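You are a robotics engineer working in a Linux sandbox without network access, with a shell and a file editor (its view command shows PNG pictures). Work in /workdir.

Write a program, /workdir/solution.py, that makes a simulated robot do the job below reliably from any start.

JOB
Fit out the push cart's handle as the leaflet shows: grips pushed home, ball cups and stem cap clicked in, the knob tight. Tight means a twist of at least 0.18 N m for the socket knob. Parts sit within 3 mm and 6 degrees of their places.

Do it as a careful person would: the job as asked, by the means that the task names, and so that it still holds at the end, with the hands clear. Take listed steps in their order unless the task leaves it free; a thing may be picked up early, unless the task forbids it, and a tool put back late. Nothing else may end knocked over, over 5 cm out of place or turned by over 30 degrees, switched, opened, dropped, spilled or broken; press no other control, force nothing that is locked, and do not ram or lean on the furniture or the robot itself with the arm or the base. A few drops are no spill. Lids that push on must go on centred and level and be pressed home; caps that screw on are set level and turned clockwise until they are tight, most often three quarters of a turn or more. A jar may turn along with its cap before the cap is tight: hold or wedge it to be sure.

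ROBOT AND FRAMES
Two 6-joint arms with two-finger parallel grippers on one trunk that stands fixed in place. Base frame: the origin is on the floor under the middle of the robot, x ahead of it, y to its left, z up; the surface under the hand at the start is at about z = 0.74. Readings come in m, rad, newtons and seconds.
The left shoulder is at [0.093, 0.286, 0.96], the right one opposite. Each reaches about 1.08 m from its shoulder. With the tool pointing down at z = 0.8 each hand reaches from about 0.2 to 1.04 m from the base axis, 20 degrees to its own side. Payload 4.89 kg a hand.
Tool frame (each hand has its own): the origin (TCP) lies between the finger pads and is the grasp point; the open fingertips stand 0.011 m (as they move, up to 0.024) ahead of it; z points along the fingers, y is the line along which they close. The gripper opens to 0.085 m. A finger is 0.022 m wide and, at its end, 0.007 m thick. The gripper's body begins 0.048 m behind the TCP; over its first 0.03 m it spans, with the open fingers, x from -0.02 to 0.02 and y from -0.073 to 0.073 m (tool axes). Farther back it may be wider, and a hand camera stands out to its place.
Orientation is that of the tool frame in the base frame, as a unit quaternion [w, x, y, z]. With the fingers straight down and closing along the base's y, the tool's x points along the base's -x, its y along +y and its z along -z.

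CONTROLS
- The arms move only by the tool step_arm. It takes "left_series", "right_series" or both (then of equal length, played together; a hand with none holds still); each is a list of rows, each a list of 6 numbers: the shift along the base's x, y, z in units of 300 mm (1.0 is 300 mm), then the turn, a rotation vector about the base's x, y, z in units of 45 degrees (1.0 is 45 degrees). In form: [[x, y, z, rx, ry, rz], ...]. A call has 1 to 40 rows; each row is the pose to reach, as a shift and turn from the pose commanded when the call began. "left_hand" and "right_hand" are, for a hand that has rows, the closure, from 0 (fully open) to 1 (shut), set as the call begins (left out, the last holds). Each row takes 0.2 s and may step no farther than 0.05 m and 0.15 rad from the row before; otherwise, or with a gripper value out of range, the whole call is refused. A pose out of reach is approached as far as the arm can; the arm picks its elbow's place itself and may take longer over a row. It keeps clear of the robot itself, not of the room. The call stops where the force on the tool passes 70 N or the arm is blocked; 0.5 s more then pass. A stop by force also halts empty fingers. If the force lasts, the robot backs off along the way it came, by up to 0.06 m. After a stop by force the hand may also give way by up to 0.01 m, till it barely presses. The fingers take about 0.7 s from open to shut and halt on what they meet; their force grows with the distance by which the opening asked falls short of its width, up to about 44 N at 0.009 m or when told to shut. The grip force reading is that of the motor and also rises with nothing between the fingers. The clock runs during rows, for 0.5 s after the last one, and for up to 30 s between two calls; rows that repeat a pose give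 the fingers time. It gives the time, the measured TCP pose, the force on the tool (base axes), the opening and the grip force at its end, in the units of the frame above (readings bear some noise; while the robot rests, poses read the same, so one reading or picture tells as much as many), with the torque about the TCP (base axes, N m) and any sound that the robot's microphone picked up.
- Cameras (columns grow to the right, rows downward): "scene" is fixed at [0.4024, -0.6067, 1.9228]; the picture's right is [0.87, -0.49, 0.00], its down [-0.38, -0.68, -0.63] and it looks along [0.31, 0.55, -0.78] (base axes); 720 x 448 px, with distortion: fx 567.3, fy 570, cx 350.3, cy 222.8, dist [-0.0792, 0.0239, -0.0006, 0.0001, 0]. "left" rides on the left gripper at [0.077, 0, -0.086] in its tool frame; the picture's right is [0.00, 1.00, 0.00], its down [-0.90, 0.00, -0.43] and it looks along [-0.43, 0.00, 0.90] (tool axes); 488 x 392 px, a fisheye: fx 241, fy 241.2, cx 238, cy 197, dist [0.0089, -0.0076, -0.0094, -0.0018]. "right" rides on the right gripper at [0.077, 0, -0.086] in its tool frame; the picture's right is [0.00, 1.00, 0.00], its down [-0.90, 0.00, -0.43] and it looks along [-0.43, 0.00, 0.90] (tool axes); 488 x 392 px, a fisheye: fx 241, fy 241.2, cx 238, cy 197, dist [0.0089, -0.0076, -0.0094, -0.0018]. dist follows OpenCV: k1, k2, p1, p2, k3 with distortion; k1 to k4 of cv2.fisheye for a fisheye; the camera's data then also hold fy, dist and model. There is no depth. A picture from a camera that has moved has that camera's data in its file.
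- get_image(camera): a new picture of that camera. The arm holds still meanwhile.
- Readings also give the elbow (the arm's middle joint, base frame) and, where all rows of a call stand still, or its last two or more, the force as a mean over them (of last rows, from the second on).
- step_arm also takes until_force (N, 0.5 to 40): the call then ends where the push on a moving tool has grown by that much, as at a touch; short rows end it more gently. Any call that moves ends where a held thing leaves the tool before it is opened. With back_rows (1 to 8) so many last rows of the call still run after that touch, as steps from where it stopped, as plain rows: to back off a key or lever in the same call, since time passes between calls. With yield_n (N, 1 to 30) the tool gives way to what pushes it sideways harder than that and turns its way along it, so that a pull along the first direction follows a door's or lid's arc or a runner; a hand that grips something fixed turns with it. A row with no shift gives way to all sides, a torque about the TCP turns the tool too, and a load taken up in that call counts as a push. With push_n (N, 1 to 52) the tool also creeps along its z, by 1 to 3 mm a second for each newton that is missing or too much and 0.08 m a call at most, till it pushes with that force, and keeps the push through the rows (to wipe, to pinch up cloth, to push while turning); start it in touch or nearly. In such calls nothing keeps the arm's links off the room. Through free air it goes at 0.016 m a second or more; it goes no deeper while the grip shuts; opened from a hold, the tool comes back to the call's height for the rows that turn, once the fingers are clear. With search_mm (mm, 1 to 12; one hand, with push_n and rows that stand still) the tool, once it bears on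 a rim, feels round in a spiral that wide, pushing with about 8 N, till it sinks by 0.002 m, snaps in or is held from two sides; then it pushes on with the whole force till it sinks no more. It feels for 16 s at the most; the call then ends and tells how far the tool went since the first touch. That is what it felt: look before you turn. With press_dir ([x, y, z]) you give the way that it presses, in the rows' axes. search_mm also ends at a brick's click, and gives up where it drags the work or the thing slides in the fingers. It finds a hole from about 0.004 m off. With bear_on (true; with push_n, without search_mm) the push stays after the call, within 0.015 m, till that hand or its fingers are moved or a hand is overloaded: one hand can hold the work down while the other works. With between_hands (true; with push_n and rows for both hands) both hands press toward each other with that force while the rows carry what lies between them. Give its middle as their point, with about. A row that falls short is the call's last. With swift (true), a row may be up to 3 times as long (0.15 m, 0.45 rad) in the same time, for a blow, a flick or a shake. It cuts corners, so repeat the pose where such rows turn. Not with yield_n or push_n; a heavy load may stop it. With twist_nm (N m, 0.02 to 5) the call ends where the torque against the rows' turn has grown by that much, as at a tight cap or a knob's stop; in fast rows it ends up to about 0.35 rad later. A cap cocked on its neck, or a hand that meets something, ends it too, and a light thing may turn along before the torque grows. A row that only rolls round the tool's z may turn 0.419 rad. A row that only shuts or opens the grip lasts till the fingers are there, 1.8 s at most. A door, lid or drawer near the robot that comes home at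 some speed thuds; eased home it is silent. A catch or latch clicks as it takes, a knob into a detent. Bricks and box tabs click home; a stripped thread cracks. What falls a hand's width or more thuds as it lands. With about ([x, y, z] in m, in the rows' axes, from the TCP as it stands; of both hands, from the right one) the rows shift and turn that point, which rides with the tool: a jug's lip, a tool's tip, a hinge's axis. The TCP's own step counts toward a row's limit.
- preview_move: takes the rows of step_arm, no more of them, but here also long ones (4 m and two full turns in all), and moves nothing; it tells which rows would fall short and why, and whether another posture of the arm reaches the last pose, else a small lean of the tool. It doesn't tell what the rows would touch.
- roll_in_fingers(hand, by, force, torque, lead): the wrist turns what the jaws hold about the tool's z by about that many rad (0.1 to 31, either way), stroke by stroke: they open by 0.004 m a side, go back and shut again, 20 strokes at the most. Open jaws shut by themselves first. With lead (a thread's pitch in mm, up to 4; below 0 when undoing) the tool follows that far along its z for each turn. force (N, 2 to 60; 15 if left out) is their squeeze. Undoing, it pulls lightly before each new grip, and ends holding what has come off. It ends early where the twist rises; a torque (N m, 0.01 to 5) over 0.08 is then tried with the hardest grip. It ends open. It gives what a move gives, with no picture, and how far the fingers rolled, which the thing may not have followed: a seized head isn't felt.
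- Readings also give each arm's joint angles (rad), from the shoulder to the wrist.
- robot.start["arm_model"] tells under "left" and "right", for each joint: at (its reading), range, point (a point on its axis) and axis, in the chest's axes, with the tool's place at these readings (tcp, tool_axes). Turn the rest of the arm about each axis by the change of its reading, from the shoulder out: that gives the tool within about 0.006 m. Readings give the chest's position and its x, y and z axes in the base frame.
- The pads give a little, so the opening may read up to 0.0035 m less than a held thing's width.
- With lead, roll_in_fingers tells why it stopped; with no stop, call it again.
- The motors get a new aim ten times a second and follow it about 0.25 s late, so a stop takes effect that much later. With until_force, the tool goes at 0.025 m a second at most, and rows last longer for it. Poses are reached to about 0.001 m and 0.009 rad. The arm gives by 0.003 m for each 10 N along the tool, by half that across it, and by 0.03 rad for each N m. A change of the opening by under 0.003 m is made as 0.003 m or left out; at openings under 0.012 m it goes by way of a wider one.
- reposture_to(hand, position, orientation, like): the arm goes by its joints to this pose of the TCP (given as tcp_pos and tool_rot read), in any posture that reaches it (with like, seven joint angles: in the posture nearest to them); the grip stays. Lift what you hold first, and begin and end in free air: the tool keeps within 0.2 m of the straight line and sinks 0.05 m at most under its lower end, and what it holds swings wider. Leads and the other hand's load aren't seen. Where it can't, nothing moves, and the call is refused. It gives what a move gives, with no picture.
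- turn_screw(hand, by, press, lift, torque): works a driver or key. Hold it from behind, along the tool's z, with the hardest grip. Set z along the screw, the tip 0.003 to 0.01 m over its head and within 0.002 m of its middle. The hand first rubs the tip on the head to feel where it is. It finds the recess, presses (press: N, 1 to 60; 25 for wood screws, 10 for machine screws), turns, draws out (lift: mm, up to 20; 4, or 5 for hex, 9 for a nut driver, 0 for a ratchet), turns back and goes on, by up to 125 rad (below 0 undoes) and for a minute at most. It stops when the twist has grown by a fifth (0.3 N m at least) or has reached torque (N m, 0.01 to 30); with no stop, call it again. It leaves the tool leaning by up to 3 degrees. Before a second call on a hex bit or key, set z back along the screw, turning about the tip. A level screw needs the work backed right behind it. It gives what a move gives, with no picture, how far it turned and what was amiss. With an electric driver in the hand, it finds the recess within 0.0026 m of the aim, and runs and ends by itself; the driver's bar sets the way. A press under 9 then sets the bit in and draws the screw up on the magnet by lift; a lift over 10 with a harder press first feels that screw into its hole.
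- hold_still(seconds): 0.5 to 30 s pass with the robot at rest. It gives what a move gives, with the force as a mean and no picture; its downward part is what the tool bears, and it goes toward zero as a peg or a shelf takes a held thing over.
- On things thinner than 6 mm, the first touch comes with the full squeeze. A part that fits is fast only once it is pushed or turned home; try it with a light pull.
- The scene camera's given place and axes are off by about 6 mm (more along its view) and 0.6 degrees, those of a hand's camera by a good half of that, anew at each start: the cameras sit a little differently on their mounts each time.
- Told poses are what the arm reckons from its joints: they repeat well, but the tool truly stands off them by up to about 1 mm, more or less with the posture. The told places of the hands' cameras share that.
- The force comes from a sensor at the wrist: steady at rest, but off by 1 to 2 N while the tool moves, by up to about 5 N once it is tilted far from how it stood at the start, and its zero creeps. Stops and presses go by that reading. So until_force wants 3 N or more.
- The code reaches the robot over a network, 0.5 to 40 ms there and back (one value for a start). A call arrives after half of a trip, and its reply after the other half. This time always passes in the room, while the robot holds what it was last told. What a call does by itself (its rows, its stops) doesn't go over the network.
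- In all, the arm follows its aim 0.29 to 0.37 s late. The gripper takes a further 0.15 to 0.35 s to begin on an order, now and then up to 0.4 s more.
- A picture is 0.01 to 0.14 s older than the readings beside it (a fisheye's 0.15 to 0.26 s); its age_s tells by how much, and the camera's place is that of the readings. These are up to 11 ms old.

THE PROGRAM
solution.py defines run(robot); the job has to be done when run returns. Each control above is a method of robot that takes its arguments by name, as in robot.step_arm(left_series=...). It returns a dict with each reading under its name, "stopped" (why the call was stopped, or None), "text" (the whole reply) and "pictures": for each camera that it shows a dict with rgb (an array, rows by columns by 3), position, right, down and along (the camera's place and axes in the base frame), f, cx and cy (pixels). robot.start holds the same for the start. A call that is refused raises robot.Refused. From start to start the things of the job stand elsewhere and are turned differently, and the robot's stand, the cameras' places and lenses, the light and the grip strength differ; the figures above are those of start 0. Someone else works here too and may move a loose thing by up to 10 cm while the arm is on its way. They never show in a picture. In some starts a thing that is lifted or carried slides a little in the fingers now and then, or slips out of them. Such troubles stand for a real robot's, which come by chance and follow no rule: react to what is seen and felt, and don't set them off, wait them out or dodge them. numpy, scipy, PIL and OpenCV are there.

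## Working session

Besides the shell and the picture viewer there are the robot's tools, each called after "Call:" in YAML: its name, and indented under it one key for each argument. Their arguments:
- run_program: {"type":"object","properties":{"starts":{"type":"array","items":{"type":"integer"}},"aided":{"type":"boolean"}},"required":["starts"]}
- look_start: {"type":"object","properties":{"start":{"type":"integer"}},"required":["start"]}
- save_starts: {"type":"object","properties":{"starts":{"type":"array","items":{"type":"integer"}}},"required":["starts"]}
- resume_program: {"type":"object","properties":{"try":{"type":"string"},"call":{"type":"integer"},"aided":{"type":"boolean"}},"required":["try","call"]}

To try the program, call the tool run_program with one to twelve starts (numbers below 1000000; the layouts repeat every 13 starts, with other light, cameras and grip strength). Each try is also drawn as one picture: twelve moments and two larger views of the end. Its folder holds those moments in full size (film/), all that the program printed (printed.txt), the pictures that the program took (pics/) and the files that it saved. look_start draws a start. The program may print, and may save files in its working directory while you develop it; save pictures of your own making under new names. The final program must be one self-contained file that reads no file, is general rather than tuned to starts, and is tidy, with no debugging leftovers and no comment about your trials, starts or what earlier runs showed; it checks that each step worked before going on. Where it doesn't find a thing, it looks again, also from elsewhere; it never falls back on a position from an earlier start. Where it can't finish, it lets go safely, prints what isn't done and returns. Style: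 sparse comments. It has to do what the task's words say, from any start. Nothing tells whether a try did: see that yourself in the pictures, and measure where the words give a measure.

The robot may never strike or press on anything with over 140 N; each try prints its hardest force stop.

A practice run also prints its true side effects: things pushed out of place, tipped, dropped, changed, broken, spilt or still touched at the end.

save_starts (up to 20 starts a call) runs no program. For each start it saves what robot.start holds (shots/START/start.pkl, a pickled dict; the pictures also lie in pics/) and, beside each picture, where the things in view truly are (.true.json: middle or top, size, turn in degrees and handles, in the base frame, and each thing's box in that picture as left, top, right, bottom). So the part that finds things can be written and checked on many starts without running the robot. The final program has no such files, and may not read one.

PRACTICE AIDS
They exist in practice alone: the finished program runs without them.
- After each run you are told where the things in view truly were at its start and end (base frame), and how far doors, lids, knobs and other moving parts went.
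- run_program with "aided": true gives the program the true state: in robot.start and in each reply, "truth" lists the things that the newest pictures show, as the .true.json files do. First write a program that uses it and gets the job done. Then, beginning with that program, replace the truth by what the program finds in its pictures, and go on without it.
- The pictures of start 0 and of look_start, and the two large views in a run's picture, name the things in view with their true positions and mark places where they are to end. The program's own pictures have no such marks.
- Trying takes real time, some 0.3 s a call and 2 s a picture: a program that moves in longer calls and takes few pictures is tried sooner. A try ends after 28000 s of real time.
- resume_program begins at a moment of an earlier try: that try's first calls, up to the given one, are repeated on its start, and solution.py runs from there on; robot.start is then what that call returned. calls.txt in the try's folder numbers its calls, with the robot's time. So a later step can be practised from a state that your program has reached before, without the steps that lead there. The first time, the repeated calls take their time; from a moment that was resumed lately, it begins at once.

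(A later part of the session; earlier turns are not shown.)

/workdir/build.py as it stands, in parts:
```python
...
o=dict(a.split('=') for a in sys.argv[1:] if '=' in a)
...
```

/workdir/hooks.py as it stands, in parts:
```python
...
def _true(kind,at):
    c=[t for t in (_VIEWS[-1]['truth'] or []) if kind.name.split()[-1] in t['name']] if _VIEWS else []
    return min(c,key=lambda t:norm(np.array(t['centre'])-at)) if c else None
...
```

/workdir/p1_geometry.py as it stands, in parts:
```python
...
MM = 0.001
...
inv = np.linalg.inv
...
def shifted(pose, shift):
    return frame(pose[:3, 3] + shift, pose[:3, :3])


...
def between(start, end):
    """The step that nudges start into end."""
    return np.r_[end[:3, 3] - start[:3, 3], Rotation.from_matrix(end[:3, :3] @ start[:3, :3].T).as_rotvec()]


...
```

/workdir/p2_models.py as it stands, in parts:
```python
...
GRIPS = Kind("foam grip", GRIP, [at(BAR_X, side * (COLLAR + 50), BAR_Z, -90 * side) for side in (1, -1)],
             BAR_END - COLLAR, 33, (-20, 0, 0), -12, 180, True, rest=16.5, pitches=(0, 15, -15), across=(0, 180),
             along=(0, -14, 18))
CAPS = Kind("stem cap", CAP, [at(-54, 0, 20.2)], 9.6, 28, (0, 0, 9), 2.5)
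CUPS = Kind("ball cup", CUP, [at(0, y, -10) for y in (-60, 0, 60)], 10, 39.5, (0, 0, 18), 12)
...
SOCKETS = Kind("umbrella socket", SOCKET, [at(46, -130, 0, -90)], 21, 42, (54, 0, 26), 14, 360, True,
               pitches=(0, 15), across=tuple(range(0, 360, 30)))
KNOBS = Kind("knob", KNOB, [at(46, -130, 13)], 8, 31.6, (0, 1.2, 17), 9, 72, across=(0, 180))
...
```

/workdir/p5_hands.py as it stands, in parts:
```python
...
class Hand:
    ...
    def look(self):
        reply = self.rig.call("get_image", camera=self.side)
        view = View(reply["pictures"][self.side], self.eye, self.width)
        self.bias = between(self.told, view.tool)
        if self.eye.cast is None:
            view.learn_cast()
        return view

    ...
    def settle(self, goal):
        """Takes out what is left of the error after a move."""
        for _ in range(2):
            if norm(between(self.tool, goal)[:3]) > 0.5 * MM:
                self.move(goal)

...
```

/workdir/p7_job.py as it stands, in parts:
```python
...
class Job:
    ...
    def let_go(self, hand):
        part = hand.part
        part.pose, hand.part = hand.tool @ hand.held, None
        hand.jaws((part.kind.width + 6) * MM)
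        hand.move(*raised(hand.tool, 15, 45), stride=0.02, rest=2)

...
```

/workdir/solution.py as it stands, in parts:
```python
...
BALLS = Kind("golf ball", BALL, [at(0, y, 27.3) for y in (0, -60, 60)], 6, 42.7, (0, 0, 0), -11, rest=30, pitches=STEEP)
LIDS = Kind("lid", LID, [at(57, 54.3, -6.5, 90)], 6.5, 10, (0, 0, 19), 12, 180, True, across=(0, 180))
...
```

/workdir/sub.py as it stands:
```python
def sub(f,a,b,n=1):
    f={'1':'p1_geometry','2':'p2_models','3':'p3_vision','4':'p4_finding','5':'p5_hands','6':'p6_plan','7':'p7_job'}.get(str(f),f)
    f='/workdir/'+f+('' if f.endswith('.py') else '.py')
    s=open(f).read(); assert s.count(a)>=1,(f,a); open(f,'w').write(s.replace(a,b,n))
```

```bash
cd /workdir && cat build.py; sed -n '80,200p' hooks.py | cut -c1-220; cat sub.py
```

```text
import sys,re
# usage: build.py final | build.py [only=a,b] [state=path] [drops=0.5] [tilt=15] [seed=0]
read=lambda f:open(f'/workdir/{f}.py').read()
src=''.join(map(read,('p1_geometry','p2_models','p3_vision','p4_finding','p5_hands','p6_plan','p7_job')))
o=dict(a.split('=') for a in sys.argv[1:] if '=' in a)
if 'final' in sys.argv: src=re.sub(r'(?m)^ *\[?(log|show|note)\(.*\n','',src)
else:
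    src+=read('hooks')+f"ONLY={o['only'].split(',') if 'only' in o else []!r}\nRESUME={open(o['state'],'rb').read() if 'state' in o else None!r}\n"
    src+=f"GAIN={o.get('gain',0)}\nTRAY={o.get('tray',0)}\nBAR={o.get('bar',0)}\nCAP_CALLS={o.get('cap',900)}\nDROPS={o.get('drops',0)}\nSLIDES={o.get('slides',0)}\nALWAYS={o.get('always',0)}\nSEED={o.get('seed',0)}\n"
compile(src,'solution.py','exec')
open('/workdir/solution.py','w').write(src)
    if a:
        kind,seat=a; g=job.console[job.hands[0]]@seat
        if ONLY and not any(kind.name.endswith(o) for o in ONLY): return
        if any(p.kind is kind and p.seated and norm(p.pose[:2,3]-g[:2,3])<.012 for p in job.parts): return
        _dump(job); _p('STATE',_n[0],kind.name)
    try: _persist(job,step,*a)
    except DeadEnd as e:
        log('GAVE UP',e)
        _gave.append(str(e))
        if not (DROPS or TRAY) or _gave.count(str(e))>2: raise
Job.persist=_persisted
def _withdrawn(job): _withdraw(job); _dump(job); _p('END',_n[0])
Job.withdraw=_withdrawn
_seat=Job.seat; _dropped=set(); _rng=[None]
def _seat_or_drop(job,part,plan):
    hand=plan.hand
    if TRAY and part.kind in (CUPS,BALLS) and part.kind not in _dropped and _rng[0].random()<.6*TRAY:
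        _dropped.add(part.kind); g=_rng[0]
        at_=carry(job.console[hand],np.array([57+g.uniform(-14,14)/TRAY**3,(55+g.uniform(-30,35) if TRAY==1 else 55+g.choice([-1,1,1])*g.uniform(16,25)),0])*MM)
        goal=frame([*at_[:2],DECK+(15 if part.kind is CUPS else 40)*MM],plan.goal[:3,:3])@inv(hand.held)
        job.travel(hand,goal); hand.jaws((part.kind.width+16)*MM)
        log('DROPPED',part.kind.name,carry(hand.tool@hand.held,part.kind.shape.middle))
        part.pose,part.lost,hand.part=hand.tool@hand.held,True,None
        hand.move(*raised(hand.tool,60))
        raise Trouble('test drop')
    if DROPS and part not in _dropped and _rng[0].random()<DROPS:
        _dropped.add(part); g=_rng[0]
        goal=shifted(plan.goal,way_out(part.kind,plan.goal)*(part.kind.entry+12)*MM)@inv(hand.held)
        L=low_route(hand,goal,job.things(hand,[part]),job.corner[0]); k=int(g.uniform(0,.85)*len(L))
        if k: hand.follow(L[:k])
        try: hand.play(L[k:k+5],(part.kind.width+(40 if part.kind is HOLDERS else 16))*MM)
        except Trouble: pass
        log('DROPPED',part.kind.name,carry(hand.tool@hand.held,part.kind.shape.middle),k,len(L))
        part.pose,part.lost,hand.part=hand.tool@hand.held,True,None
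        hand.move(*raised(hand.tool,60))
        raise Trouble('test drop')
    _seat(job,part,plan)
Job.seat=_seat_or_drop
_take=Job.take; _slid=set()
def _take_slid(job,part,plan):
    g=_rng[0]; k=part.kind
    if part in _slid or part.fallen or g.random()>=SLIDES*(1 if k in PEGS else 3 if k is TUBES and TRAY else .5): return _take(job,part,plan)
    _slid.add(part)
    deep={TEES:9,PENCILS:9,BRUSHES:8,BALLS:0,CAPS:4,CUPS:4,LIDS:5,KNOBS:5,GRIPS:4}.get(k,7); wide={BALLS:3,CAPS:3,CUPS:3,KNOBS:4}.get(k,7)
    s=np.array([g.uniform(-wide,wide),0,g.uniform(0,deep)]); ry=g.uniform(-6,6)*(k in PEGS or k is TUBES)*(g.random()<.6)
    if k is TUBES and TRAY: ry=g.uniform(-20,20); s[2]=g.uniform(3,11)
    S=frame(s*MM,turn([0,ry*DEG,0])); nominal=plan.grasp; plan.grasp=nominal@inv(S)
    log('FAKE',k.name,s.round(1).tolist(),round(ry,1))
    try: _take(job,part,plan)
    finally: plan.grasp=nominal
    plan.hand.held=inv(S)@plan.hand.held
Job.take=_take_slid
_confirm=Job.confirm
def _confirmed(job,hand,part,goal):
    _confirm(job,hand,part,goal)
    if ALWAYS:
        pose=job.inspect(part,carry(goal,part.kind.shape.middle),[goal])[0]; log('CHECK',part.kind.name,None if pose is None else (in_place(part.kind,pose,goal),between(goal,pose)*1e3))
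Job.confirm=_confirmed
_search=Hand.search; _slipped=set()
def _search_slip(hand,way,radius):
    _search(hand,way,radius)
    if BAR and hand.part.kind is GRIPS and hand.part not in _slipped:
        _slipped.add(hand.part); d=_rng[0].uniform(0,65)*MM; here=hand.tool
        hand.move(shifted(here,-way*d),stride=.01); hand.jaws(.042); hand.move(here,stride=.01); hand.jaws(0)
        log('DROPPED on the bar',round(d*1e3)); raise Trouble('the part left the fingers')
Hand.search=_search_slip
_run=run
def run(robot):
    if 'arm_model' not in robot.start: robot.start['arm_model']={s:{'point':[[.06,y,0]]} for s,y in (('left',.42),('right',-.42))}
    _rng[0]=np.random.default_rng(int(abs(robot.start['left_tcp_pos'][0]*1e4+robot.start['right_tcp_pos'][1]*1e4))+SEED)
    _bright[0]=GAIN and all(85<_level(robot.start['pictures'][c])<195 for c in ('left','right')); _p('BRIGHT',_bright[0])
    try: _run(robot)
    except Exception:
        _p(traceback.format_exc()); _save(); raise
def sub(f,a,b,n=1):
    f={'1':'p1_geometry','2':'p2_models','3':'p3_vision','4':'p4_finding','5':'p5_hands','6':'p6_plan','7':'p7_job'}.get(str(f),f)
    f='/workdir/'+f+('' if f.endswith('.py') else '.py')
    s=open(f).read(); assert s.count(a)>=1,(f,a); open(f,'w').write(s.replace(a,b,n))
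```

```bash
cd /workdir && python3 - <<'E'
from sub import sub
sub(7,'''    def tighten(self, hand, goal):''','''    def square_up(self, hand, goal):
        """Takes out any swing about its stud that feeling for the holes has given the socket."""
        across = goal[:3, 1]
        log("swing", round(between(hand.tool, goal @ inv(hand.held))[:3] @ across * 1e3, 1), hand.look() and _true(SOCKETS, goal[:3, 3])["yaw"])
        hand.settle(shifted(hand.tool, between(hand.tool, goal @ inv(hand.held))[:3] @ across * across))
        self.let_go(hand)

    def tighten(self, hand, goal):''')
sub(7,'''        fasten = {GRIPS: self.push_home, CAPS: self.click_in, CUPS: self.click_in, KNOBS: self.tighten}.get(kind)
''','''        fasten = {GRIPS: self.push_home, CAPS: self.click_in, CUPS: self.click_in, SOCKETS: self.square_up,
                  KNOBS: self.tighten}.get(kind)
''')
sub('hooks','''_search=Hand.search;''','''_aim=Job.aim
def _aim_off(job,hand,goal,again):
    seen=_aim(job,hand,goal,again)
    if MISS and hand.part.kind is SOCKETS and not again:
        off=np.array([_rng[0].uniform(-.4,.4),_rng[0].choice([-1,1,1])*MISS,0])*MM; log('MISS',off*1e3); return shifted(seen,off)
    return seen
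Job.aim=_aim_off
_search=Hand.search;''')
sub('build','''GAIN={o.get('gain',0)}''','''MISS={o.get('miss',0)}\\nGAIN={o.get('gain',0)}''')
E
python3 build.py only=socket,tube miss=1.3; grep -n "def between" -A6 p1_geometry.py
```

```text
53:def between(start, end):
54-    """The step that nudges start into end."""
55-    return np.r_[end[:3, 3] - start[:3, 3], Rotation.from_matrix(end[:3, :3] @ start[:3, :3].T).as_rotvec()]
56-
57-
58-def swing(source, target):
59-    """The least turn, as a vector, that takes one direction into another."""
```

Call:
run_program:
  starts: [130,131,132,133,134,135,136,137,138,139,140,141]
  aided: true

```text
start 130: the program ran to its end; ended at 119 s after 57 calls; force stops 0; side effects: none; picture: runs/043_start130/film.png
truly, at the start (base frame, m): foam grip middle [0.72, 0.267, 0.756], turned -89.0 degrees; foam grip middle [0.665, 0.103, 0.756], turned -57.0 degrees; golf ball middle [0.942, 0.435, 0.77], turned -86.0 degrees; golf ball middle [0.946, 0.377, 0.77], turned -86.0 degrees; golf ball middle [0.95, 0.319, 0.77], turned -86.0 degrees; golf tee middle [0.938, -0.14, 0.772], turned -65.0 degrees; golf tee middle [0.954, -0.172, 0.772], turned -65.0 degrees; score pencil middle [0.982, -0.237, 0.789], turned -65.0 degrees; club brush middle [0.919, -0.102, 0.793], turned -65.0 degrees; console lid middle [0.772, 0.462, 0.752], turned -93.0 degrees; drink holder middle [0.67, 0.393, 0.768], turned -78.0 degrees; umbrella socket middle [0.838, -0.156, 0.758], turned -116.0 degrees; umbrella tube middle [0.746, -0.277, 0.795], turned -98.0 degrees; stem cap middle [0.658, 0.238, 0.747], turned -56.0 degrees; ball cup middle [0.908, 0.513, 0.751], turned -106.0 degrees; ball cup middle [0.844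, 0.469, 0.751], turned -81.0 degrees
truly, at the end (base frame, m): foam grip middle [0.72, 0.267, 0.756], turned -89.0 degrees; foam grip middle [0.665, 0.103, 0.756], turned -57.0 degrees; golf ball middle [0.942, 0.435, 0.77], turned -86.0 degrees; golf ball middle [0.946, 0.377, 0.77], turned -86.0 degrees; golf ball middle [0.95, 0.319, 0.77], turned -86.0 degrees; golf tee middle [0.954, -0.172, 0.772], turned -65.0 degrees; score pencil middle [0.982, -0.237, 0.789], turned -65.0 degrees; club brush middle [0.919, -0.102, 0.793], turned -65.0 degrees; console lid middle [0.772, 0.462, 0.752], turned -93.0 degrees; drink holder middle [0.67, 0.393, 0.768], turned -78.0 degrees; umbrella socket middle [0.855, -0.071, 0.808], turned -90.0 degrees; umbrella tube middle [0.855, -0.095, 0.857], turned -83.0 degrees; stem cap middle [0.658, 0.238, 0.747], turned -56.0 degrees; ball cup middle [0.908, 0.513, 0.751], turned -106.0 degrees; ball cup middle [0.844, 0.469, 0.751], turned -81.0 degrees; ball cup middle [0.843, 0.274, 0.751], turned -83.0 degrees
The handle is fitted out.

start 131: the program ran to its end; ended at 117 s after 57 calls; force stops 0; side effects: none; picture: runs/043_start131/film.png
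truly, at the start (base frame, m): foam grip middle [0.685, 0.16, 0.756], turned -99.0 degrees; foam grip middle [0.664, -0.038, 0.756], turned -60.0 degrees; golf ball middle [0.92, 0.521, 0.77], turned -89.0 degrees; golf ball middle [0.921, 0.463, 0.77], turned -89.0 degrees; golf ball middle [0.922, 0.405, 0.77], turned -89.0 degrees; golf tee middle [0.984, -0.223, 0.772], turned -114.0 degrees; golf tee middle [0.969, -0.256, 0.772], turned -114.0 degrees; golf tee middle [0.954, -0.289, 0.772], turned -114.0 degrees; score pencil middle [0.939, -0.321, 0.789], turned -114.0 degrees; club brush middle [1.0, -0.184, 0.793], turned -114.0 degrees; console lid middle [0.772, 0.395, 0.752], turned -89.0 degrees; drink holder middle [0.657, 0.427, 0.768], turned -89.0 degrees; umbrella socket middle [0.86, -0.166, 0.758], turned -111.0 degrees; umbrella tube middle [0.774, -0.138, 0.795], turned -87.0 degrees; stem cap middle [0.657, 0.261, 0.747], turned -83.0 degrees; ball cup middle [0.77, 0.492, 0.751], turned -54.0 degrees
truly, at the end (base frame, m): foam grip middle [0.685, 0.16, 0.756], turned -99.0 degrees; foam grip middle [0.664, -0.038, 0.756], turned -60.0 degrees; golf ball middle [0.92, 0.521, 0.77], turned -89.0 degrees; golf ball middle [0.921, 0.463, 0.77], turned -89.0 degrees; golf ball middle [0.922, 0.405, 0.77], turned -89.0 degrees; golf tee middle [0.984, -0.223, 0.772], turned -114.0 degrees; golf tee middle [0.969, -0.256, 0.772], turned -114.0 degrees; golf tee middle [0.954, -0.289, 0.772], turned -114.0 degrees; score pencil middle [0.939, -0.321, 0.789], turned -114.0 degrees; club brush middle [1.0, -0.184, 0.793], turned -114.0 degrees; console lid middle [0.772, 0.395, 0.752], turned -89.0 degrees; drink holder middle [0.657, 0.427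, 0.768], turned -89.0 degrees; umbrella socket middle [0.856, -0.071, 0.808], turned -89.0 degrees; umbrella tube middle [0.856, -0.094, 0.857], turned -87.0 degrees; stem cap middle [0.657, 0.261, 0.747], turned -83.0 degrees; ball cup middle [0.77, 0.492, 0.751], turned -54.0 degrees
The handle is fitted out.

start 132: the program ran to its end; ended at 118 s after 57 calls; force stops 0; side effects: none; picture: runs/043_start132/film.png
truly, at the start (base frame, m): foam grip middle [0.659, 0.149, 0.756], turned -90.0 degrees; foam grip middle [0.701, -0.045, 0.756], turned -68.0 degrees; golf ball middle [1.005, 0.506, 0.77], turned -124.0 degrees; golf ball middle [0.972, 0.459, 0.77], turned -124.0 degrees; golf ball middle [0.939, 0.411, 0.77], turned -124.0 degrees; golf tee middle [0.913, -0.153, 0.772], turned -87.0 degrees; golf tee middle [0.915, -0.189, 0.772], turned -87.0 degrees; golf tee middle [0.916, -0.225, 0.772], turned -87.0 degrees; score pencil middle [0.917, -0.261, 0.789], turned -87.0 degrees; club brush middle [0.909, -0.111, 0.793], turned -87.0 degrees; console lid middle [0.709, 0.476, 0.752], turned -74.0 degrees; drink holder middle [0.756, 0.323, 0.768], turned -65.0 degrees; umbrella socket middle [0.824, -0.211, 0.758], turned -75.0 degrees; umbrella tube middle [0.734, -0.228, 0.795], turned -70.0 degrees; stem cap middle [0.718, 0.22, 0.747], turned -65.0 degrees; ball cup middle [0.803, 0.51, 0.751], turned -120.0 degrees
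truly, at the end (base frame, m): foam grip middle [0.659, 0.149, 0.756], turned -90.0 degrees; foam grip middle [0.701, -0.045, 0.756], turned -68.0 degrees; golf ball middle [1.005, 0.506, 0.77], turned -124.0 degrees; golf ball middle [0.972, 0.459, 0.77], turned -124.0 degrees; golf ball middle [0.939, 0.411, 0.77], turned -124.0 degrees; golf tee middle [0.913, -0.153, 0.772], turned -87.0 degrees; golf tee middle [0.915, -0.189, 0.772], turned -87.0 degrees; golf tee middle [0.916, -0.225, 0.772], turned -87.0 degrees; score pencil middle [0.917, -0.261, 0.789], turned -87.0 degrees; club brush middle [0.909, -0.111, 0.793], turned -87.0 degrees; console lid middle [0.709, 0.476, 0.752], turned -74.0 degrees; drink holder middle [0.756, 0.323, 0.768], turned -65.0 degrees; umbrella socket middle [0.855, -0.071, 0.808], turned -90.0 degrees; umbrella tube middle [0.855, -0.095, 0.857], turned -55.0 degrees; stem cap middle [0.718, 0.22, 0.747], turned -65.0 degrees; ball cup middle [0.803, 0.51, 0.751], turned -120.0 degrees
The handle is fitted out.

start 133: the program ran to its end; ended at 123 s after 59 calls; force stops 0; side effects: none; picture: runs/043_start133/film.png
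truly, at the start (base frame, m): foam grip middle [0.669, 0.115, 0.756], turned -87.0 degrees; foam grip middle [0.646, -0.015, 0.756], turned -102.0 degrees; golf ball middle [0.99, 0.457, 0.77], turned -63.0 degrees; golf ball middle [1.016, 0.405, 0.77], turned -63.0 degrees; golf ball middle [1.043, 0.354, 0.77], turned -63.0 degrees; golf tee middle [0.919, -0.135, 0.772], turned -96.0 degrees; golf tee middle [0.916, -0.17, 0.772], turned -96.0 degrees; golf tee middle [0.912, -0.206, 0.772], turned -96.0 degrees; score pencil middle [0.907, -0.241, 0.789], turned -96.0 degrees; club brush middle [0.922, -0.092, 0.793], turned -96.0 degrees; console lid middle [0.778, 0.43, 0.752], turned -89.0 degrees; drink holder middle [0.671, 0.421, 0.768], turned -105.0 degrees; umbrella socket middle [0.75, -0.198, 0.758], turned -109.0 degrees; umbrella tube middle [0.637, -0.245, 0.795], turned -93.0 degrees; stem cap middle [0.667, 0.202, 0.747], turned -99.0 degrees; ball cup middle [0.854, 0.522, 0.751], turned -105.0 degrees
truly, at the end (base frame, m): foam grip middle [0.669, 0.115, 0.756], turned -87.0 degrees; foam grip middle [0.646, -0.015, 0.756], turned -102.0 degrees; golf ball middle [0.99, 0.457, 0.77], turned -63.0 degrees; golf ball middle [1.016, 0.405, 0.77], turned -63.0 degrees; golf ball middle [1.043, 0.354, 0.77], turned -63.0 degrees; golf tee middle [0.919, -0.135, 0.772], turned -96.0 degrees; golf tee middle [0.916, -0.17, 0.772], turned -96.0 degrees; golf tee middle [0.912, -0.206, 0.772], turned -96.0 degrees; score pencil middle [0.907, -0.241, 0.789], turned -96.0 degrees; club brush middle [0.922, -0.092, 0.793], turned -96.0 degrees; console lid middle [0.778, 0.43, 0.752], turned -89.0 degrees; drink holder middle [0.671, 0.421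, 0.768], turned -105.0 degrees; umbrella socket middle [0.855, -0.071, 0.808], turned -90.0 degrees; umbrella tube middle [0.855, -0.095, 0.857], turned -78.0 degrees; stem cap middle [0.667, 0.202, 0.747], turned -99.0 degrees; ball cup middle [0.854, 0.522, 0.751], turned -105.0 degrees
The handle is fitted out.

start 134: the program ran to its end; ended at 121 s after 58 calls; force stops 0; side effects: none; picture: runs/043_start134/film.png
truly, at the start (base frame, m): foam grip middle [0.69, 0.152, 0.756], turned -102.0 degrees; foam grip middle [0.678, 0.016, 0.756], turned -70.0 degrees; golf ball middle [0.964, 0.406, 0.77], turned -93.0 degrees; golf ball middle [0.961, 0.348, 0.77], turned -93.0 degrees; golf ball middle [0.957, 0.29, 0.77], turned -93.0 degrees; golf tee middle [0.93, -0.172, 0.772], turned -104.0 degrees; golf tee middle [0.921, -0.207, 0.772], turned -104.0 degrees; golf tee middle [0.913, -0.242, 0.772], turned -104.0 degrees; score pencil middle [0.903, -0.276, 0.789], turned -103.0 degrees; club brush middle [0.938, -0.13, 0.793], turned -103.0 degrees; console lid middle [0.775, 0.419, 0.752], turned -92.0 degrees; drink holder middle [0.68, 0.426, 0.768], turned -92.0 degrees; umbrella socket middle [0.805, -0.159, 0.758], turned -80.0 degrees; umbrella tube middle [0.751, -0.26, 0.795], turned -61.0 degrees; stem cap middle [0.735, 0.31, 0.747], turned -73.0 degrees; ball cup middle [0.758, 0.532, 0.751], turned -92.0 degrees
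truly, at the end (base frame, m): foam grip middle [0.69, 0.152, 0.756], turned -102.0 degrees; foam grip middle [0.678, 0.016, 0.756], turned -70.0 degrees; golf ball middle [0.964, 0.406, 0.77], turned -93.0 degrees; golf ball middle [0.961, 0.348, 0.77], turned -93.0 degrees; golf ball middle [0.957, 0.29, 0.77], turned -93.0 degrees; golf tee middle [0.93, -0.172, 0.772], turned -104.0 degrees; golf tee middle [0.921, -0.207, 0.772], turned -104.0 degrees; golf tee middle [0.913, -0.242, 0.772], turned -104.0 degrees; score pencil middle [0.903, -0.276, 0.789], turned -103.0 degrees; club brush middle [0.938, -0.13, 0.793], turned -103.0 degrees; console lid middle [0.775, 0.419, 0.752], turned -92.0 degrees; drink holder middle [0.68, 0.426, 0.768], turned -92.0 degrees; umbrella socket middle [0.855, -0.071, 0.808], turned -89.0 degrees; umbrella tube middle [0.855, -0.094, 0.857], turned -46.0 degrees; stem cap middle [0.735, 0.31, 0.747], turned -73.0 degrees; ball cup middle [0.758, 0.532, 0.751], turned -92.0 degrees
The handle is fitted out.

start 135: the program ran to its end; ended at 114 s after 55 calls; force stops 0; side effects: none; picture: runs/043_start135/film.png
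truly, at the start (base frame, m): foam grip middle [0.79, 0.268, 0.756], turned -81.0 degrees; foam grip middle [0.663, 0.036, 0.756], turned -119.0 degrees; golf ball middle [0.915, 0.417, 0.77], turned -90.0 degrees; golf ball middle [0.915, 0.359, 0.77], turned -90.0 degrees; golf ball middle [0.915, 0.301, 0.77], turned -90.0 degrees; golf tee middle [0.988, -0.104, 0.772], turned -118.0 degrees; golf tee middle [0.971, -0.136, 0.772], turned -118.0 degrees; golf tee middle [0.954, -0.167, 0.772], turned -118.0 degrees; score pencil middle [0.936, -0.198, 0.789], turned -118.0 degrees; club brush middle [1.007, -0.066, 0.793], turned -118.0 degrees; console lid middle [0.773, 0.442, 0.752], turned -99.0 degrees; drink holder middle [0.677, 0.441, 0.768], turned -104.0 degrees; umbrella socket middle [0.848, -0.191, 0.758], turned -73.0 degrees; umbrella tube middle [0.7, -0.279, 0.795], turned -84.0 degrees; stem cap middle [0.705, 0.303, 0.747], turned -123.0 degrees; ball cup middle [0.87, 0.492, 0.751], turned -61.0 degrees
truly, at the end (base frame, m): foam grip middle [0.79, 0.268, 0.756], turned -81.0 degrees; foam grip middle [0.663, 0.036, 0.756], turned -119.0 degrees; golf ball middle [0.915, 0.417, 0.77], turned -90.0 degrees; golf ball middle [0.915, 0.359, 0.77], turned -90.0 degrees; golf ball middle [0.915, 0.301, 0.77], turned -90.0 degrees; golf tee middle [0.988, -0.104, 0.772], turned -118.0 degrees; golf tee middle [0.971, -0.136, 0.772], turned -118.0 degrees; golf tee middle [0.954, -0.167, 0.772], turned -118.0 degrees; score pencil middle [0.936, -0.198, 0.789], turned -118.0 degrees; club brush middle [1.007, -0.066, 0.793], turned -118.0 degrees; console lid middle [0.773, 0.442, 0.752], turned -99.0 degrees; drink holder middle [0.677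, 0.441, 0.768], turned -104.0 degrees; umbrella socket middle [0.856, -0.071, 0.808], turned -89.0 degrees; umbrella tube middle [0.856, -0.095, 0.857], turned -69.0 degrees; stem cap middle [0.705, 0.303, 0.747], turned -123.0 degrees; ball cup middle [0.87, 0.492, 0.751], turned -61.0 degrees
The handle is fitted out.

start 136: the program ran to its end; ended at 207 s after 96 calls; force stops 0; side effects: none; picture: runs/043_start136/film.png
truly, at the start (base frame, m): foam grip middle [0.68, 0.146, 0.756], turned -105.0 degrees; foam grip middle [0.686, -0.011, 0.756], turned -103.0 degrees; golf ball middle [0.934, 0.48, 0.77], turned -70.0 degrees; golf ball middle [0.953, 0.425, 0.77], turned -70.0 degrees; golf ball middle [0.973, 0.37, 0.77], turned -70.0 degrees; golf tee middle [0.938, -0.192, 0.772], turned -97.0 degrees; golf tee middle [0.934, -0.228, 0.772], turned -97.0 degrees; golf tee middle [0.929, -0.264, 0.772], turned -97.0 degrees; score pencil middle [0.924, -0.299, 0.789], turned -97.0 degrees; club brush middle [0.942, -0.15, 0.793], turned -97.0 degrees; console lid middle [0.774, 0.444, 0.752], turned -101.0 degrees; drink holder middle [0.671, 0.444, 0.768], turned -89.0 degrees; umbrella socket middle [0.861, -0.228, 0.758], turned -90.0 degrees; umbrella tube middle [0.746, -0.197, 0.795], turned -127.0 degrees; stem cap middle [0.707, 0.24, 0.747], turned -91.0 degrees; ball cup middle [0.854, 0.509, 0.751], turned -106.0 degrees
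truly, at the end (base frame, m): foam grip middle [0.68, 0.146, 0.756], turned -105.0 degrees; foam grip middle [0.686, -0.011, 0.756], turned -103.0 degrees; golf ball middle [0.934, 0.48, 0.77], turned -70.0 degrees; golf ball middle [0.953, 0.425, 0.77], turned -70.0 degrees; golf ball middle [0.973, 0.37, 0.77], turned -70.0 degrees; golf tee middle [0.938, -0.192, 0.772], turned -97.0 degrees; golf tee middle [0.934, -0.228, 0.772], turned -97.0 degrees; golf tee middle [0.929, -0.264, 0.772], turned -97.0 degrees; score pencil middle [0.924, -0.299, 0.789], turned -97.0 degrees; club brush middle [0.942, -0.15, 0.793], turned -97.0 degrees; console lid middle [0.774, 0.444, 0.752], turned -101.0 degrees; drink holder middle [0.671, 0.444, 0.768], turned -89.0 degrees; umbrella socket middle [0.855, -0.071, 0.808], turned -90.0 degrees; umbrella tube middle [0.856, -0.094, 0.857], turned -112.0 degrees; stem cap middle [0.707, 0.24, 0.747], turned -91.0 degrees; ball cup middle [0.854, 0.509, 0.751], turned -106.0 degrees
The handle is fitted out.

start 137: the program ran to its end; ended at 131 s after 68 calls; force stops 0; side effects: none; picture: runs/043_start137/film.png
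truly, at the start (base frame, m): foam grip middle [0.64, 0.141, 0.756], turned -83.0 degrees; foam grip middle [0.695, -0.06, 0.756], turned -81.0 degrees; golf ball middle [0.932, 0.476, 0.77], turned -98.0 degrees; golf ball middle [0.923, 0.419, 0.77], turned -98.0 degrees; golf ball middle [0.914, 0.362, 0.77], turned -98.0 degrees; golf tee middle [0.932, -0.126, 0.772], turned -92.0 degrees; golf tee middle [0.931, -0.162, 0.772], turned -92.0 degrees; golf tee middle [0.929, -0.198, 0.772], turned -92.0 degrees; score pencil middle [0.927, -0.233, 0.789], turned -92.0 degrees; club brush middle [0.932, -0.084, 0.793], turned -92.0 degrees; console lid middle [0.76, 0.489, 0.752], turned -84.0 degrees; drink holder middle [0.765, 0.34, 0.768], turned -84.0 degrees; umbrella socket middle [0.852, -0.15, 0.758], turned -93.0 degrees; umbrella tube middle [0.756, -0.159, 0.795], turned -87.0 degrees; stem cap middle [0.657, 0.267, 0.747], turned -75.0 degrees; ball cup middle [0.835, 0.502, 0.751], turned -98.0 degrees
truly, at the end (base frame, m): foam grip middle [0.64, 0.141, 0.756], turned -83.0 degrees; foam grip middle [0.695, -0.06, 0.756], turned -81.0 degrees; golf ball middle [0.932, 0.476, 0.77], turned -98.0 degrees; golf ball middle [0.923, 0.419, 0.77], turned -98.0 degrees; golf ball middle [0.914, 0.362, 0.77], turned -98.0 degrees; golf tee middle [0.932, -0.126, 0.772], turned -92.0 degrees; golf tee middle [0.931, -0.162, 0.772], turned -92.0 degrees; golf tee middle [0.929, -0.198, 0.772], turned -92.0 degrees; score pencil middle [0.927, -0.233, 0.789], turned -92.0 degrees; club brush middle [0.932, -0.084, 0.793], turned -92.0 degrees; console lid middle [0.76, 0.489, 0.752], turned -84.0 degrees; drink holder middle [0.765, 0.34, 0.768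], turned -84.0 degrees; umbrella socket middle [0.855, -0.07, 0.808], turned -90.0 degrees; umbrella tube middle [0.855, -0.094, 0.857], turned -88.0 degrees; stem cap middle [0.657, 0.267, 0.747], turned -75.0 degrees; ball cup middle [0.835, 0.502, 0.751], turned -98.0 degrees
The handle is fitted out.

start 138: the program ran to its end; ended at 120 s after 59 calls; force stops 0; side effects: none; picture: runs/043_start138/film.png
truly, at the start (base frame, m): foam grip middle [0.797, 0.275, 0.756], turned -74.0 degrees; foam grip middle [0.681, 0.034, 0.756], turned -69.0 degrees; golf ball middle [0.911, 0.479, 0.77], turned -87.0 degrees; golf ball middle [0.915, 0.421, 0.77], turned -87.0 degrees; golf ball middle [0.918, 0.363, 0.77], turned -87.0 degrees; golf tee middle [0.923, -0.163, 0.772], turned -82.0 degrees; golf tee middle [0.928, -0.199, 0.772], turned -82.0 degrees; golf tee middle [0.933, -0.234, 0.772], turned -82.0 degrees; score pencil middle [0.937, -0.269, 0.789], turned -82.0 degrees; club brush middle [0.915, -0.121, 0.793], turned -82.0 degrees; console lid middle [0.781, 0.416, 0.752], turned -92.0 degrees; drink holder middle [0.673, 0.413, 0.768], turned -97.0 degrees; umbrella socket middle [0.821, -0.229, 0.758], turned -66.0 degrees; umbrella tube middle [0.694, -0.245, 0.795], turned -75.0 degrees; stem cap middle [0.689, 0.193, 0.747], turned -64.0 degrees; ball cup middle [0.807, 0.507, 0.751], turned -98.0 degrees
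truly, at the end (base frame, m): foam grip middle [0.797, 0.275, 0.756], turned -74.0 degrees; foam grip middle [0.681, 0.034, 0.756], turned -69.0 degrees; golf ball middle [0.911, 0.479, 0.77], turned -87.0 degrees; golf ball middle [0.915, 0.421, 0.77], turned -87.0 degrees; golf ball middle [0.918, 0.363, 0.77], turned -87.0 degrees; golf tee middle [0.923, -0.163, 0.772], turned -82.0 degrees; golf tee middle [0.928, -0.199, 0.772], turned -82.0 degrees; golf tee middle [0.933, -0.234, 0.772], turned -82.0 degrees; score pencil middle [0.937, -0.269, 0.789], turned -82.0 degrees; club brush middle [0.915, -0.121, 0.793], turned -82.0 degrees; console lid middle [0.781, 0.416, 0.752], turned -92.0 degrees; drink holder middle [0.673, 0.413, 0.768], turned -97.0 degrees; umbrella socket middle [0.855, -0.071, 0.808], turned -89.0 degrees; umbrella tube middle [0.857, -0.094, 0.857], turned -60.0 degrees; stem cap middle [0.689, 0.193, 0.747], turned -64.0 degrees; ball cup middle [0.807, 0.507, 0.751], turned -98.0 degrees
The handle is fitted out.

start 139: the program ran to its end; ended at 112 s after 54 calls; force stops 0; side effects: none; picture: runs/043_start139/film.png
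truly, at the start (base frame, m): foam grip middle [0.688, 0.171, 0.756], turned -97.0 degrees; foam grip middle [0.68, 0.021, 0.756], turned -64.0 degrees; golf ball middle [1.004, 0.427, 0.77], turned -127.0 degrees; golf ball middle [0.969, 0.38, 0.77], turned -127.0 degrees; golf ball middle [0.934, 0.334, 0.77], turned -127.0 degrees; golf tee middle [0.921, -0.202, 0.772], turned -87.0 degrees; golf tee middle [0.922, -0.238, 0.772], turned -87.0 degrees; golf tee middle [0.924, -0.274, 0.772], turned -87.0 degrees; score pencil middle [0.925, -0.309, 0.789], turned -87.0 degrees; club brush middle [0.917, -0.159, 0.793], turned -87.0 degrees; console lid middle [0.777, 0.407, 0.752], turned -100.0 degrees; drink holder middle [0.685, 0.402, 0.768], turned -90.0 degrees; umbrella socket middle [0.772, -0.133, 0.758], turned -73.0 degrees; umbrella tube middle [0.758, -0.295, 0.795], turned -112.0 degrees; stem cap middle [0.686, 0.304, 0.747], turned -60.0 degrees; ball cup middle [0.844, 0.507, 0.751], turned -83.0 degrees
truly, at the end (base frame, m): foam grip middle [0.688, 0.171, 0.756], turned -97.0 degrees; foam grip middle [0.68, 0.021, 0.756], turned -64.0 degrees; golf ball middle [1.004, 0.427, 0.77], turned -127.0 degrees; golf ball middle [0.969, 0.38, 0.77], turned -127.0 degrees; golf ball middle [0.934, 0.334, 0.77], turned -127.0 degrees; golf tee middle [0.921, -0.202, 0.772], turned -87.0 degrees; golf tee middle [0.922, -0.238, 0.772], turned -87.0 degrees; golf tee middle [0.924, -0.274, 0.772], turned -87.0 degrees; score pencil middle [0.925, -0.309, 0.789], turned -87.0 degrees; club brush middle [0.917, -0.159, 0.793], turned -87.0 degrees; console lid middle [0.777, 0.407, 0.752], turned -100.0 degrees; drink holder middle [0.685,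 0.402, 0.768], turned -90.0 degrees; umbrella socket middle [0.855, -0.071, 0.808], turned -90.0 degrees; umbrella tube middle [0.855, -0.094, 0.857], turned -97.0 degrees; stem cap middle [0.686, 0.304, 0.747], turned -60.0 degrees; ball cup middle [0.844, 0.507, 0.751], turned -83.0 degrees
The handle is fitted out.

start 140: the program ran to its end; ended at 133 s after 58 calls; force stops 0; side effects: none; picture: runs/043_start140/film.png
truly, at the start (base frame, m): foam grip middle [0.694, 0.141, 0.756], turned -95.0 degrees; foam grip middle [0.674, -0.051, 0.756], turned -84.0 degrees; golf ball middle [1.001, 0.413, 0.77], turned -86.0 degrees; golf ball middle [1.006, 0.355, 0.77], turned -86.0 degrees; golf ball middle [1.01, 0.297, 0.77], turned -86.0 degrees; golf tee middle [0.945, -0.194, 0.772], turned -85.0 degrees; golf tee middle [0.948, -0.23, 0.772], turned -85.0 degrees; golf tee middle [0.952, -0.266, 0.772], turned -85.0 degrees; score pencil middle [0.954, -0.301, 0.789], turned -84.0 degrees; club brush middle [0.94, -0.152, 0.793], turned -84.0 degrees; console lid middle [0.729, 0.459, 0.752], turned -121.0 degrees; drink holder middle [0.738, 0.32, 0.768], turned -88.0 degrees; umbrella socket middle [0.846, -0.273, 0.758], turned -63.0 degrees; umbrella tube middle [0.758, -0.144, 0.795], turned -57.0 degrees; stem cap middle [0.655, 0.323, 0.747], turned -86.0 degrees; ball cup middle [0.928, 0.469, 0.751], turned -129.0 degrees
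truly, at the end (base frame, m): foam grip middle [0.694, 0.141, 0.756], turned -95.0 degrees; foam grip middle [0.674, -0.051, 0.756], turned -84.0 degrees; golf ball middle [1.001, 0.413, 0.77], turned -86.0 degrees; golf ball middle [1.006, 0.355, 0.77], turned -86.0 degrees; golf ball middle [1.01, 0.297, 0.77], turned -86.0 degrees; golf tee middle [0.945, -0.194, 0.772], turned -85.0 degrees; golf tee middle [0.948, -0.23, 0.772], turned -85.0 degrees; golf tee middle [0.952, -0.266, 0.772], turned -85.0 degrees; score pencil middle [0.954, -0.301, 0.789], turned -84.0 degrees; club brush middle [0.94, -0.152, 0.793], turned -84.0 degrees; console lid middle [0.729, 0.459, 0.752], turned -121.0 degrees; drink holder middle [0.738, 0.32, 0.768], turned -88.0 degrees; umbrella socket middle [0.855, -0.071, 0.808], turned -89.0 degrees; umbrella tube middle [0.856, -0.095, 0.857], turned -57.0 degrees; stem cap middle [0.655, 0.323, 0.747], turned -86.0 degrees; ball cup middle [0.928, 0.469, 0.751], turned -129.0 degrees
The handle is fitted out.

start 141: the program ran to its end; ended at 120 s after 59 calls; force stops 0; side effects: none; picture: runs/043_start141/film.png
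truly, at the start (base frame, m): foam grip middle [0.676, 0.186, 0.756], turned -99.0 degrees; foam grip middle [0.667, -0.012, 0.756], turned -81.0 degrees; golf ball middle [0.948, 0.471, 0.77], turned -85.0 degrees; golf ball middle [0.953, 0.413, 0.77], turned -85.0 degrees; golf ball middle [0.958, 0.355, 0.77], turned -85.0 degrees; golf tee middle [0.943, -0.164, 0.772], turned -100.0 degrees; golf tee middle [0.937, -0.2, 0.772], turned -100.0 degrees; golf tee middle [0.931, -0.235, 0.772], turned -100.0 degrees; score pencil middle [0.924, -0.27, 0.789], turned -100.0 degrees; club brush middle [0.949, -0.122, 0.793], turned -100.0 degrees; console lid middle [0.737, 0.337, 0.752], turned -87.0 degrees; drink holder middle [0.673, 0.458, 0.768], turned -71.0 degrees; umbrella socket middle [0.8, -0.227, 0.758], turned -109.0 degrees; umbrella tube middle [0.721, -0.156, 0.795], turned -91.0 degrees; stem cap middle [0.676, 0.311, 0.747], turned -91.0 degrees; ball cup middle [0.85, 0.524, 0.751], turned -110.0 degrees
truly, at the end (base frame, m): foam grip middle [0.676, 0.186, 0.756], turned -99.0 degrees; foam grip middle [0.667, -0.012, 0.756], turned -81.0 degrees; golf ball middle [0.948, 0.471, 0.77], turned -85.0 degrees; golf ball middle [0.953, 0.413, 0.77], turned -85.0 degrees; golf ball middle [0.958, 0.355, 0.77], turned -85.0 degrees; golf tee middle [0.943, -0.164, 0.772], turned -100.0 degrees; golf tee middle [0.937, -0.2, 0.772], turned -100.0 degrees; golf tee middle [0.931, -0.235, 0.772], turned -100.0 degrees; score pencil middle [0.924, -0.27, 0.789], turned -100.0 degrees; club brush middle [0.949, -0.122, 0.793], turned -100.0 degrees; console lid middle [0.737, 0.337, 0.752], turned -87.0 degrees; drink holder middle [0.673,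 0.458, 0.768], turned -71.0 degrees; umbrella socket middle [0.855, -0.07, 0.808], turned -89.0 degrees; umbrella tube middle [0.856, -0.094, 0.857], turned -90.0 degrees; stem cap middle [0.676, 0.311, 0.747], turned -91.0 degrees; ball cup middle [0.85, 0.524, 0.751], turned -110.0 degrees
The handle is fitted out.
```

```bash
cd /workdir && for d in runs/043_*; do echo "$d $(grep -E 'MISS|swing|TRUE \[|TROUBLE|searched' $d/log.txt | cut -c6-60 | tr '\n' '|')"; done; awk '/===== umbrella socket/{f=1} f' runs/043_start136/log.txt | cut -c1-170 | grep -v "^[0-9]* [lr] " | head -70
```

```text
runs/043_start130 MISS [0.0251, 1.3, 0.0]|searched 6.55 [  0.19   4.15  -5.66 -16.16  -1.14 -30.4|swing 0.2 -88.0|TRUE [0.855, -0.071, 0.808] -90.0 0|TRUE [0.855, -0.095, 0.857] -83.0 0|
runs/043_start131 MISS [0.1543, 1.3, 0.0]|searched 2.14 [ -0.06   2.8   -1.14 -17.48   3.26 -10.4|swing -0.1 -88.0|TRUE [0.855, -0.071, 0.808] -89.0 0|TRUE [0.856, -0.094, 0.857] -87.0 0|
runs/043_start132 MISS [0.3652, 1.3, 0.0]|swing 0.2 -90.0|TRUE [0.855, -0.07, 0.808] -90.0 0|TRUE [0.855, -0.095, 0.857] -55.0 0|
runs/043_start133 MISS [-0.1688, 1.3, 0.0]|searched 3.01 [ 0.79  3.06 -3.72 13.19 -6.27 -4.6 ]|swing 0.8 -89.0|TRUE [0.855, -0.071, 0.808] -90.0 0|TRUE [0.855, -0.095, 0.857] -78.0 0|
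runs/043_start134 MISS [-0.1869, 1.3, 0.0]|searched 1.51 [ 0.16  2.04 -1.33 -3.36  2.69  2.97]|swing 0.2 -90.0|TRUE [0.855, -0.071, 0.808] -90.0 0|TRUE [0.855, -0.094, 0.857] -46.0 0|
runs/043_start135 MISS [0.1846, -1.3, 0.0]|swing -0.2 -90.0|TRUE [0.855, -0.071, 0.808] -90.0 0|TRUE [0.856, -0.095, 0.857] -69.0 0|
runs/043_start136 MISS [-0.3506, 1.3, 0.0]|searched 8.41 [  0.15   0.97  -6.24 -39.72   1.9  -15.4|swing 0.1 -88.0|TROUBLE the umbrella socket does not sit in its place|MISS [0.0211, 1.3, 0.0]|swing -0.0 -90.0|TRUE [0.855, -0.07, 0.808] -90.0 0|TRUE [0.856, -0.094, 0.857] -112.0 0|
runs/043_start137 MISS [0.216, 1.3, 0.0]|searched 10.65 [ -1.     2.87  -5.77 -87.57  -0.76 -19.|swing -0.6 -90.0|TRUE [0.855, -0.07, 0.808] -90.0 0|TRUE [0.855, -0.094, 0.857] -88.0 0|
runs/043_start138 MISS [0.3946, 1.3, 0.0]|searched 1.6 [  0.25   1.57  -1.49  -1.96   8.7  -10.45|swing 0.3 -89.0|TRUE [0.855, -0.071, 0.808] -89.0 0|TRUE [0.857, -0.094, 0.857] -60.0 0|
runs/043_start139 MISS [-0.0624, -1.3, 0.0]|swing -0.7 -90.0|TRUE [0.855, -0.071, 0.808] -90.0 0|TRUE [0.855, -0.094, 0.857] -97.0 0|
runs/043_start140 MISS [-0.0939, 1.3, 0.0]|searched -0.24 [ -4.99   1.11  -0.47  12.62 -17.23  83.|swing -5.0 -88.0|TRUE [0.855, -0.07, 0.808] -90.0 0|TRUE [0.856, -0.095, 0.857] -57.0 0|
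runs/043_start141 MISS [0.1957, 1.3, 0.0]|searched 1.25 [  0.42   1.33  -0.55 -11.68  11.83  -3.1|swing 0.4 -89.0|TRUE [0.855, -0.07, 0.808] -89.0 0|TRUE [0.856, -0.094, 0.857] -90.0 0|
   > ===== umbrella socket right 7.9 1.0 [0, 0]
26 look right
   > sighted umbrella socket [-0.71 -0.39 -0.02  0.    0.   -1.11] 0.99
   > grasp miss [ 0.08 -0.04 -0.64  0.99  7.81 -0.06] 0.042
32 look right
   > held [ 0.11  0.27  0.07  1.07 -0.73  2.82] 0.96
   > TRUE slide [-0.0, 0.0, -1.0] tilt 0 pitch 1
   > console [-0.33  0.14 -0.15  0.    0.    0.  ] 0.9
   > MISS [-0.3506, 1.3, 0.0]
   | stopped in row 3 (right hand): touch
   > first touch True 19.09 [ -0.15   0.07 -18.84  -4.78   1.36  -5.35]
   | the right tool went since the first touch: [-0.0002, -0.0006, -0.0077]
   | stopped in row 2 (right hand): it sank and bears again, or is held from two sides
   | stopped in row 3 (right hand): touch
   > searched 8.41 [  0.15   0.97  -6.24 -39.72   1.9  -15.45]
39 look right
   > swing 0.1 -88.0
42 look right
   > seated [ 1.33 -0.93  0.03  2.62  8.07  0.  ] 1.0 0.31
45 look right
48 look right
50 look right
   >   rough [0.8558, -0.0786, 0.8158] 80 0.93
   >   rough [0.8612, -0.0773, 0.8151] 93 0.92
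   >   rough [0.8599, -0.0793, 0.8154] 55 0.89
   >   rough [0.8591, -0.0799, 0.8185] 173 0.88
   >   rough [0.8551, -0.0773, 0.8173] 121 0.88
   >   rough [0.8569, -0.08, 0.8135] 87 0.85
   >   anyhow [0.8561, -0.07, 0.8095] 9 0.37 1.0 594 -17 -3
   >   anyhow [0.8621, -0.07, 0.8169] 76 0.36 1.0 520 -19 -3
   >   anyhow [0.8555, -0.0699, 0.8158] 102 0.38 0.99 424 -7 -1
   >   anyhow [0.8537, -0.0705, 0.8217] 46 0.36 1.0 580 -21 -3
   >   anyhow [0.8587, -0.0709, 0.8099] 171 0.5 1.0 369 36 -1
   >   anyhow [0.86, -0.0702, 0.8152] 113 0.36 0.99 425 -17 -3
   >   anyhow [0.8458, -0.0741, 0.8154] 91 0.28 0.89 483 -59 -2
   > inspected umbrella socket [0.8544, -0.0694, 0.8063] 3 None ('TRUE', ([0.858, -0.07, 0.82], 17))
   > TROUBLE the umbrella socket does not sit in its place
53 look right
55 look right
57 look right
60 look right
63 look right
65 look right
   >   rough [0.8563, -0.0794, 0.8156] 84 0.94
   >   rough [0.8595, -0.0789, 0.8157] 71 0.92
   >   rough [0.8582, -0.0793, 0.8114] 21 0.92
   >   rough [0.8618, -0.078, 0.8155] 103 0.91
   >   rough [0.8597, -0.0802, 0.8147] 39 0.88
   >   rough [0.8577, -0.0798, 0.8192] 150 0.86
   >   anyhow [0.8624, -0.0701, 0.8149] 87 0.36 1.0 478 -21 -3
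   >   anyhow [0.8557, -0.0693, 0.8149] 78 0.38 1.0 418 -7 -3
   >   anyhow [0.8581, -0.0701, 0.8188] 17 0.88 1.0 622 299 -2
   >   anyhow [0.8559, -0.07, 0.8159] 100 0.44 1.0 399 18 -1
   >   anyhow [0.8555, -0.071, 0.8184] 29 0.38 1.0 607 -10 -5
   >   anyhow [0.8611, -0.0707, 0.8107] 154 0.43 1.0 364 11 -4
   > inspected umbrella socket [0.8574, -0.0904, 0.815] 3 ([0.8581, -0.0701, 0.8188], 17) ('TRUE', ([0.858, -0.07, 0.82], 17))
   > refound umbrella socket [0.8581, -0.0701, 0.8188] 17 TRUE ([0.858, -0.07, 0.82], 17)
   > ===== umbrella socket right 8.8 0.96 [-22, -15]
67 look right
   > sighted umbrella socket [ 0.08  0.57  0.01  0.    0.   -2.62] 0.96
   > grasp miss [-0.3   0.34  0.38 -4.33  1.56 -7.87] 0.042
73 look right
   > held [-0.29  0.68 -0.05  0.51 -0.12  0.09] 0.84
   > TRUE slide [-0.0, 1.0, -1.0] tilt 0 pitch 15
   > console [0.05 0.06 0.05 0.   0.   0.  ] 0.87
   > MISS [0.0211, 1.3, 0.0]
   | stopped in row 7 (right hand): touch
   > first touch True 0.66 [-0.03  0.39 -0.51 -2.46  3.97  2.24]
78 look right
   > swing -0.0 -90.0
```

```bash
cd /workdir && python3 - <<'E'
from sub import sub
sub(7,'KNOBS: 7.4, LIDS: 3, BALLS: 3}','KNOBS: 7.4, SOCKETS: 7, LIDS: 3, BALLS: 3}')
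E
python3 build.py final && awk 'length>120' solution.py | head; python3 unused.py; grep -n -E "log\(|show\(|note\(|_true|pickle|open\(" solution.py; python3 -m py_compile solution.py && cp solution.py old/final_044.py && mkdir -p old/v044 && cp p[1-7]_*.py hooks.py build.py old/v044/; diff old/final_042.py solution.py
```

```text
unused def run
343:BURNT = np.log([248, 258])
377:        self.level = np.log(cv2.GaussianBlur(self.rgb.astype(np.float32), (0, 0), 0.7) + 6)
1912c1912
<         enough = {GRIPS: kind.entry - 8, KNOBS: 7.4, LIDS: 3, BALLS: 3}.get(kind, kind.entry / 2)
---
>         enough = {GRIPS: kind.entry - 8, KNOBS: 7.4, SOCKETS: 7, LIDS: 3, BALLS: 3}.get(kind, kind.entry / 2)
1985a1986,1991
>     def square_up(self, hand, goal):
>         """Takes out any swing about its stud that feeling for the holes has given the socket."""
>         across = goal[:3, 1]
>         hand.settle(shifted(hand.tool, between(hand.tool, goal @ inv(hand.held))[:3] @ across * across))
>         self.let_go(hand)
> 
2025c2031,2032
<         fasten = {GRIPS: self.push_home, CAPS: self.click_in, CUPS: self.click_in, KNOBS: self.tighten}.get(kind)
---
>         fasten = {GRIPS: self.push_home, CAPS: self.click_in, CUPS: self.click_in, SOCKETS: self.square_up,
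>                   KNOBS: self.tighten}.get(kind)
```

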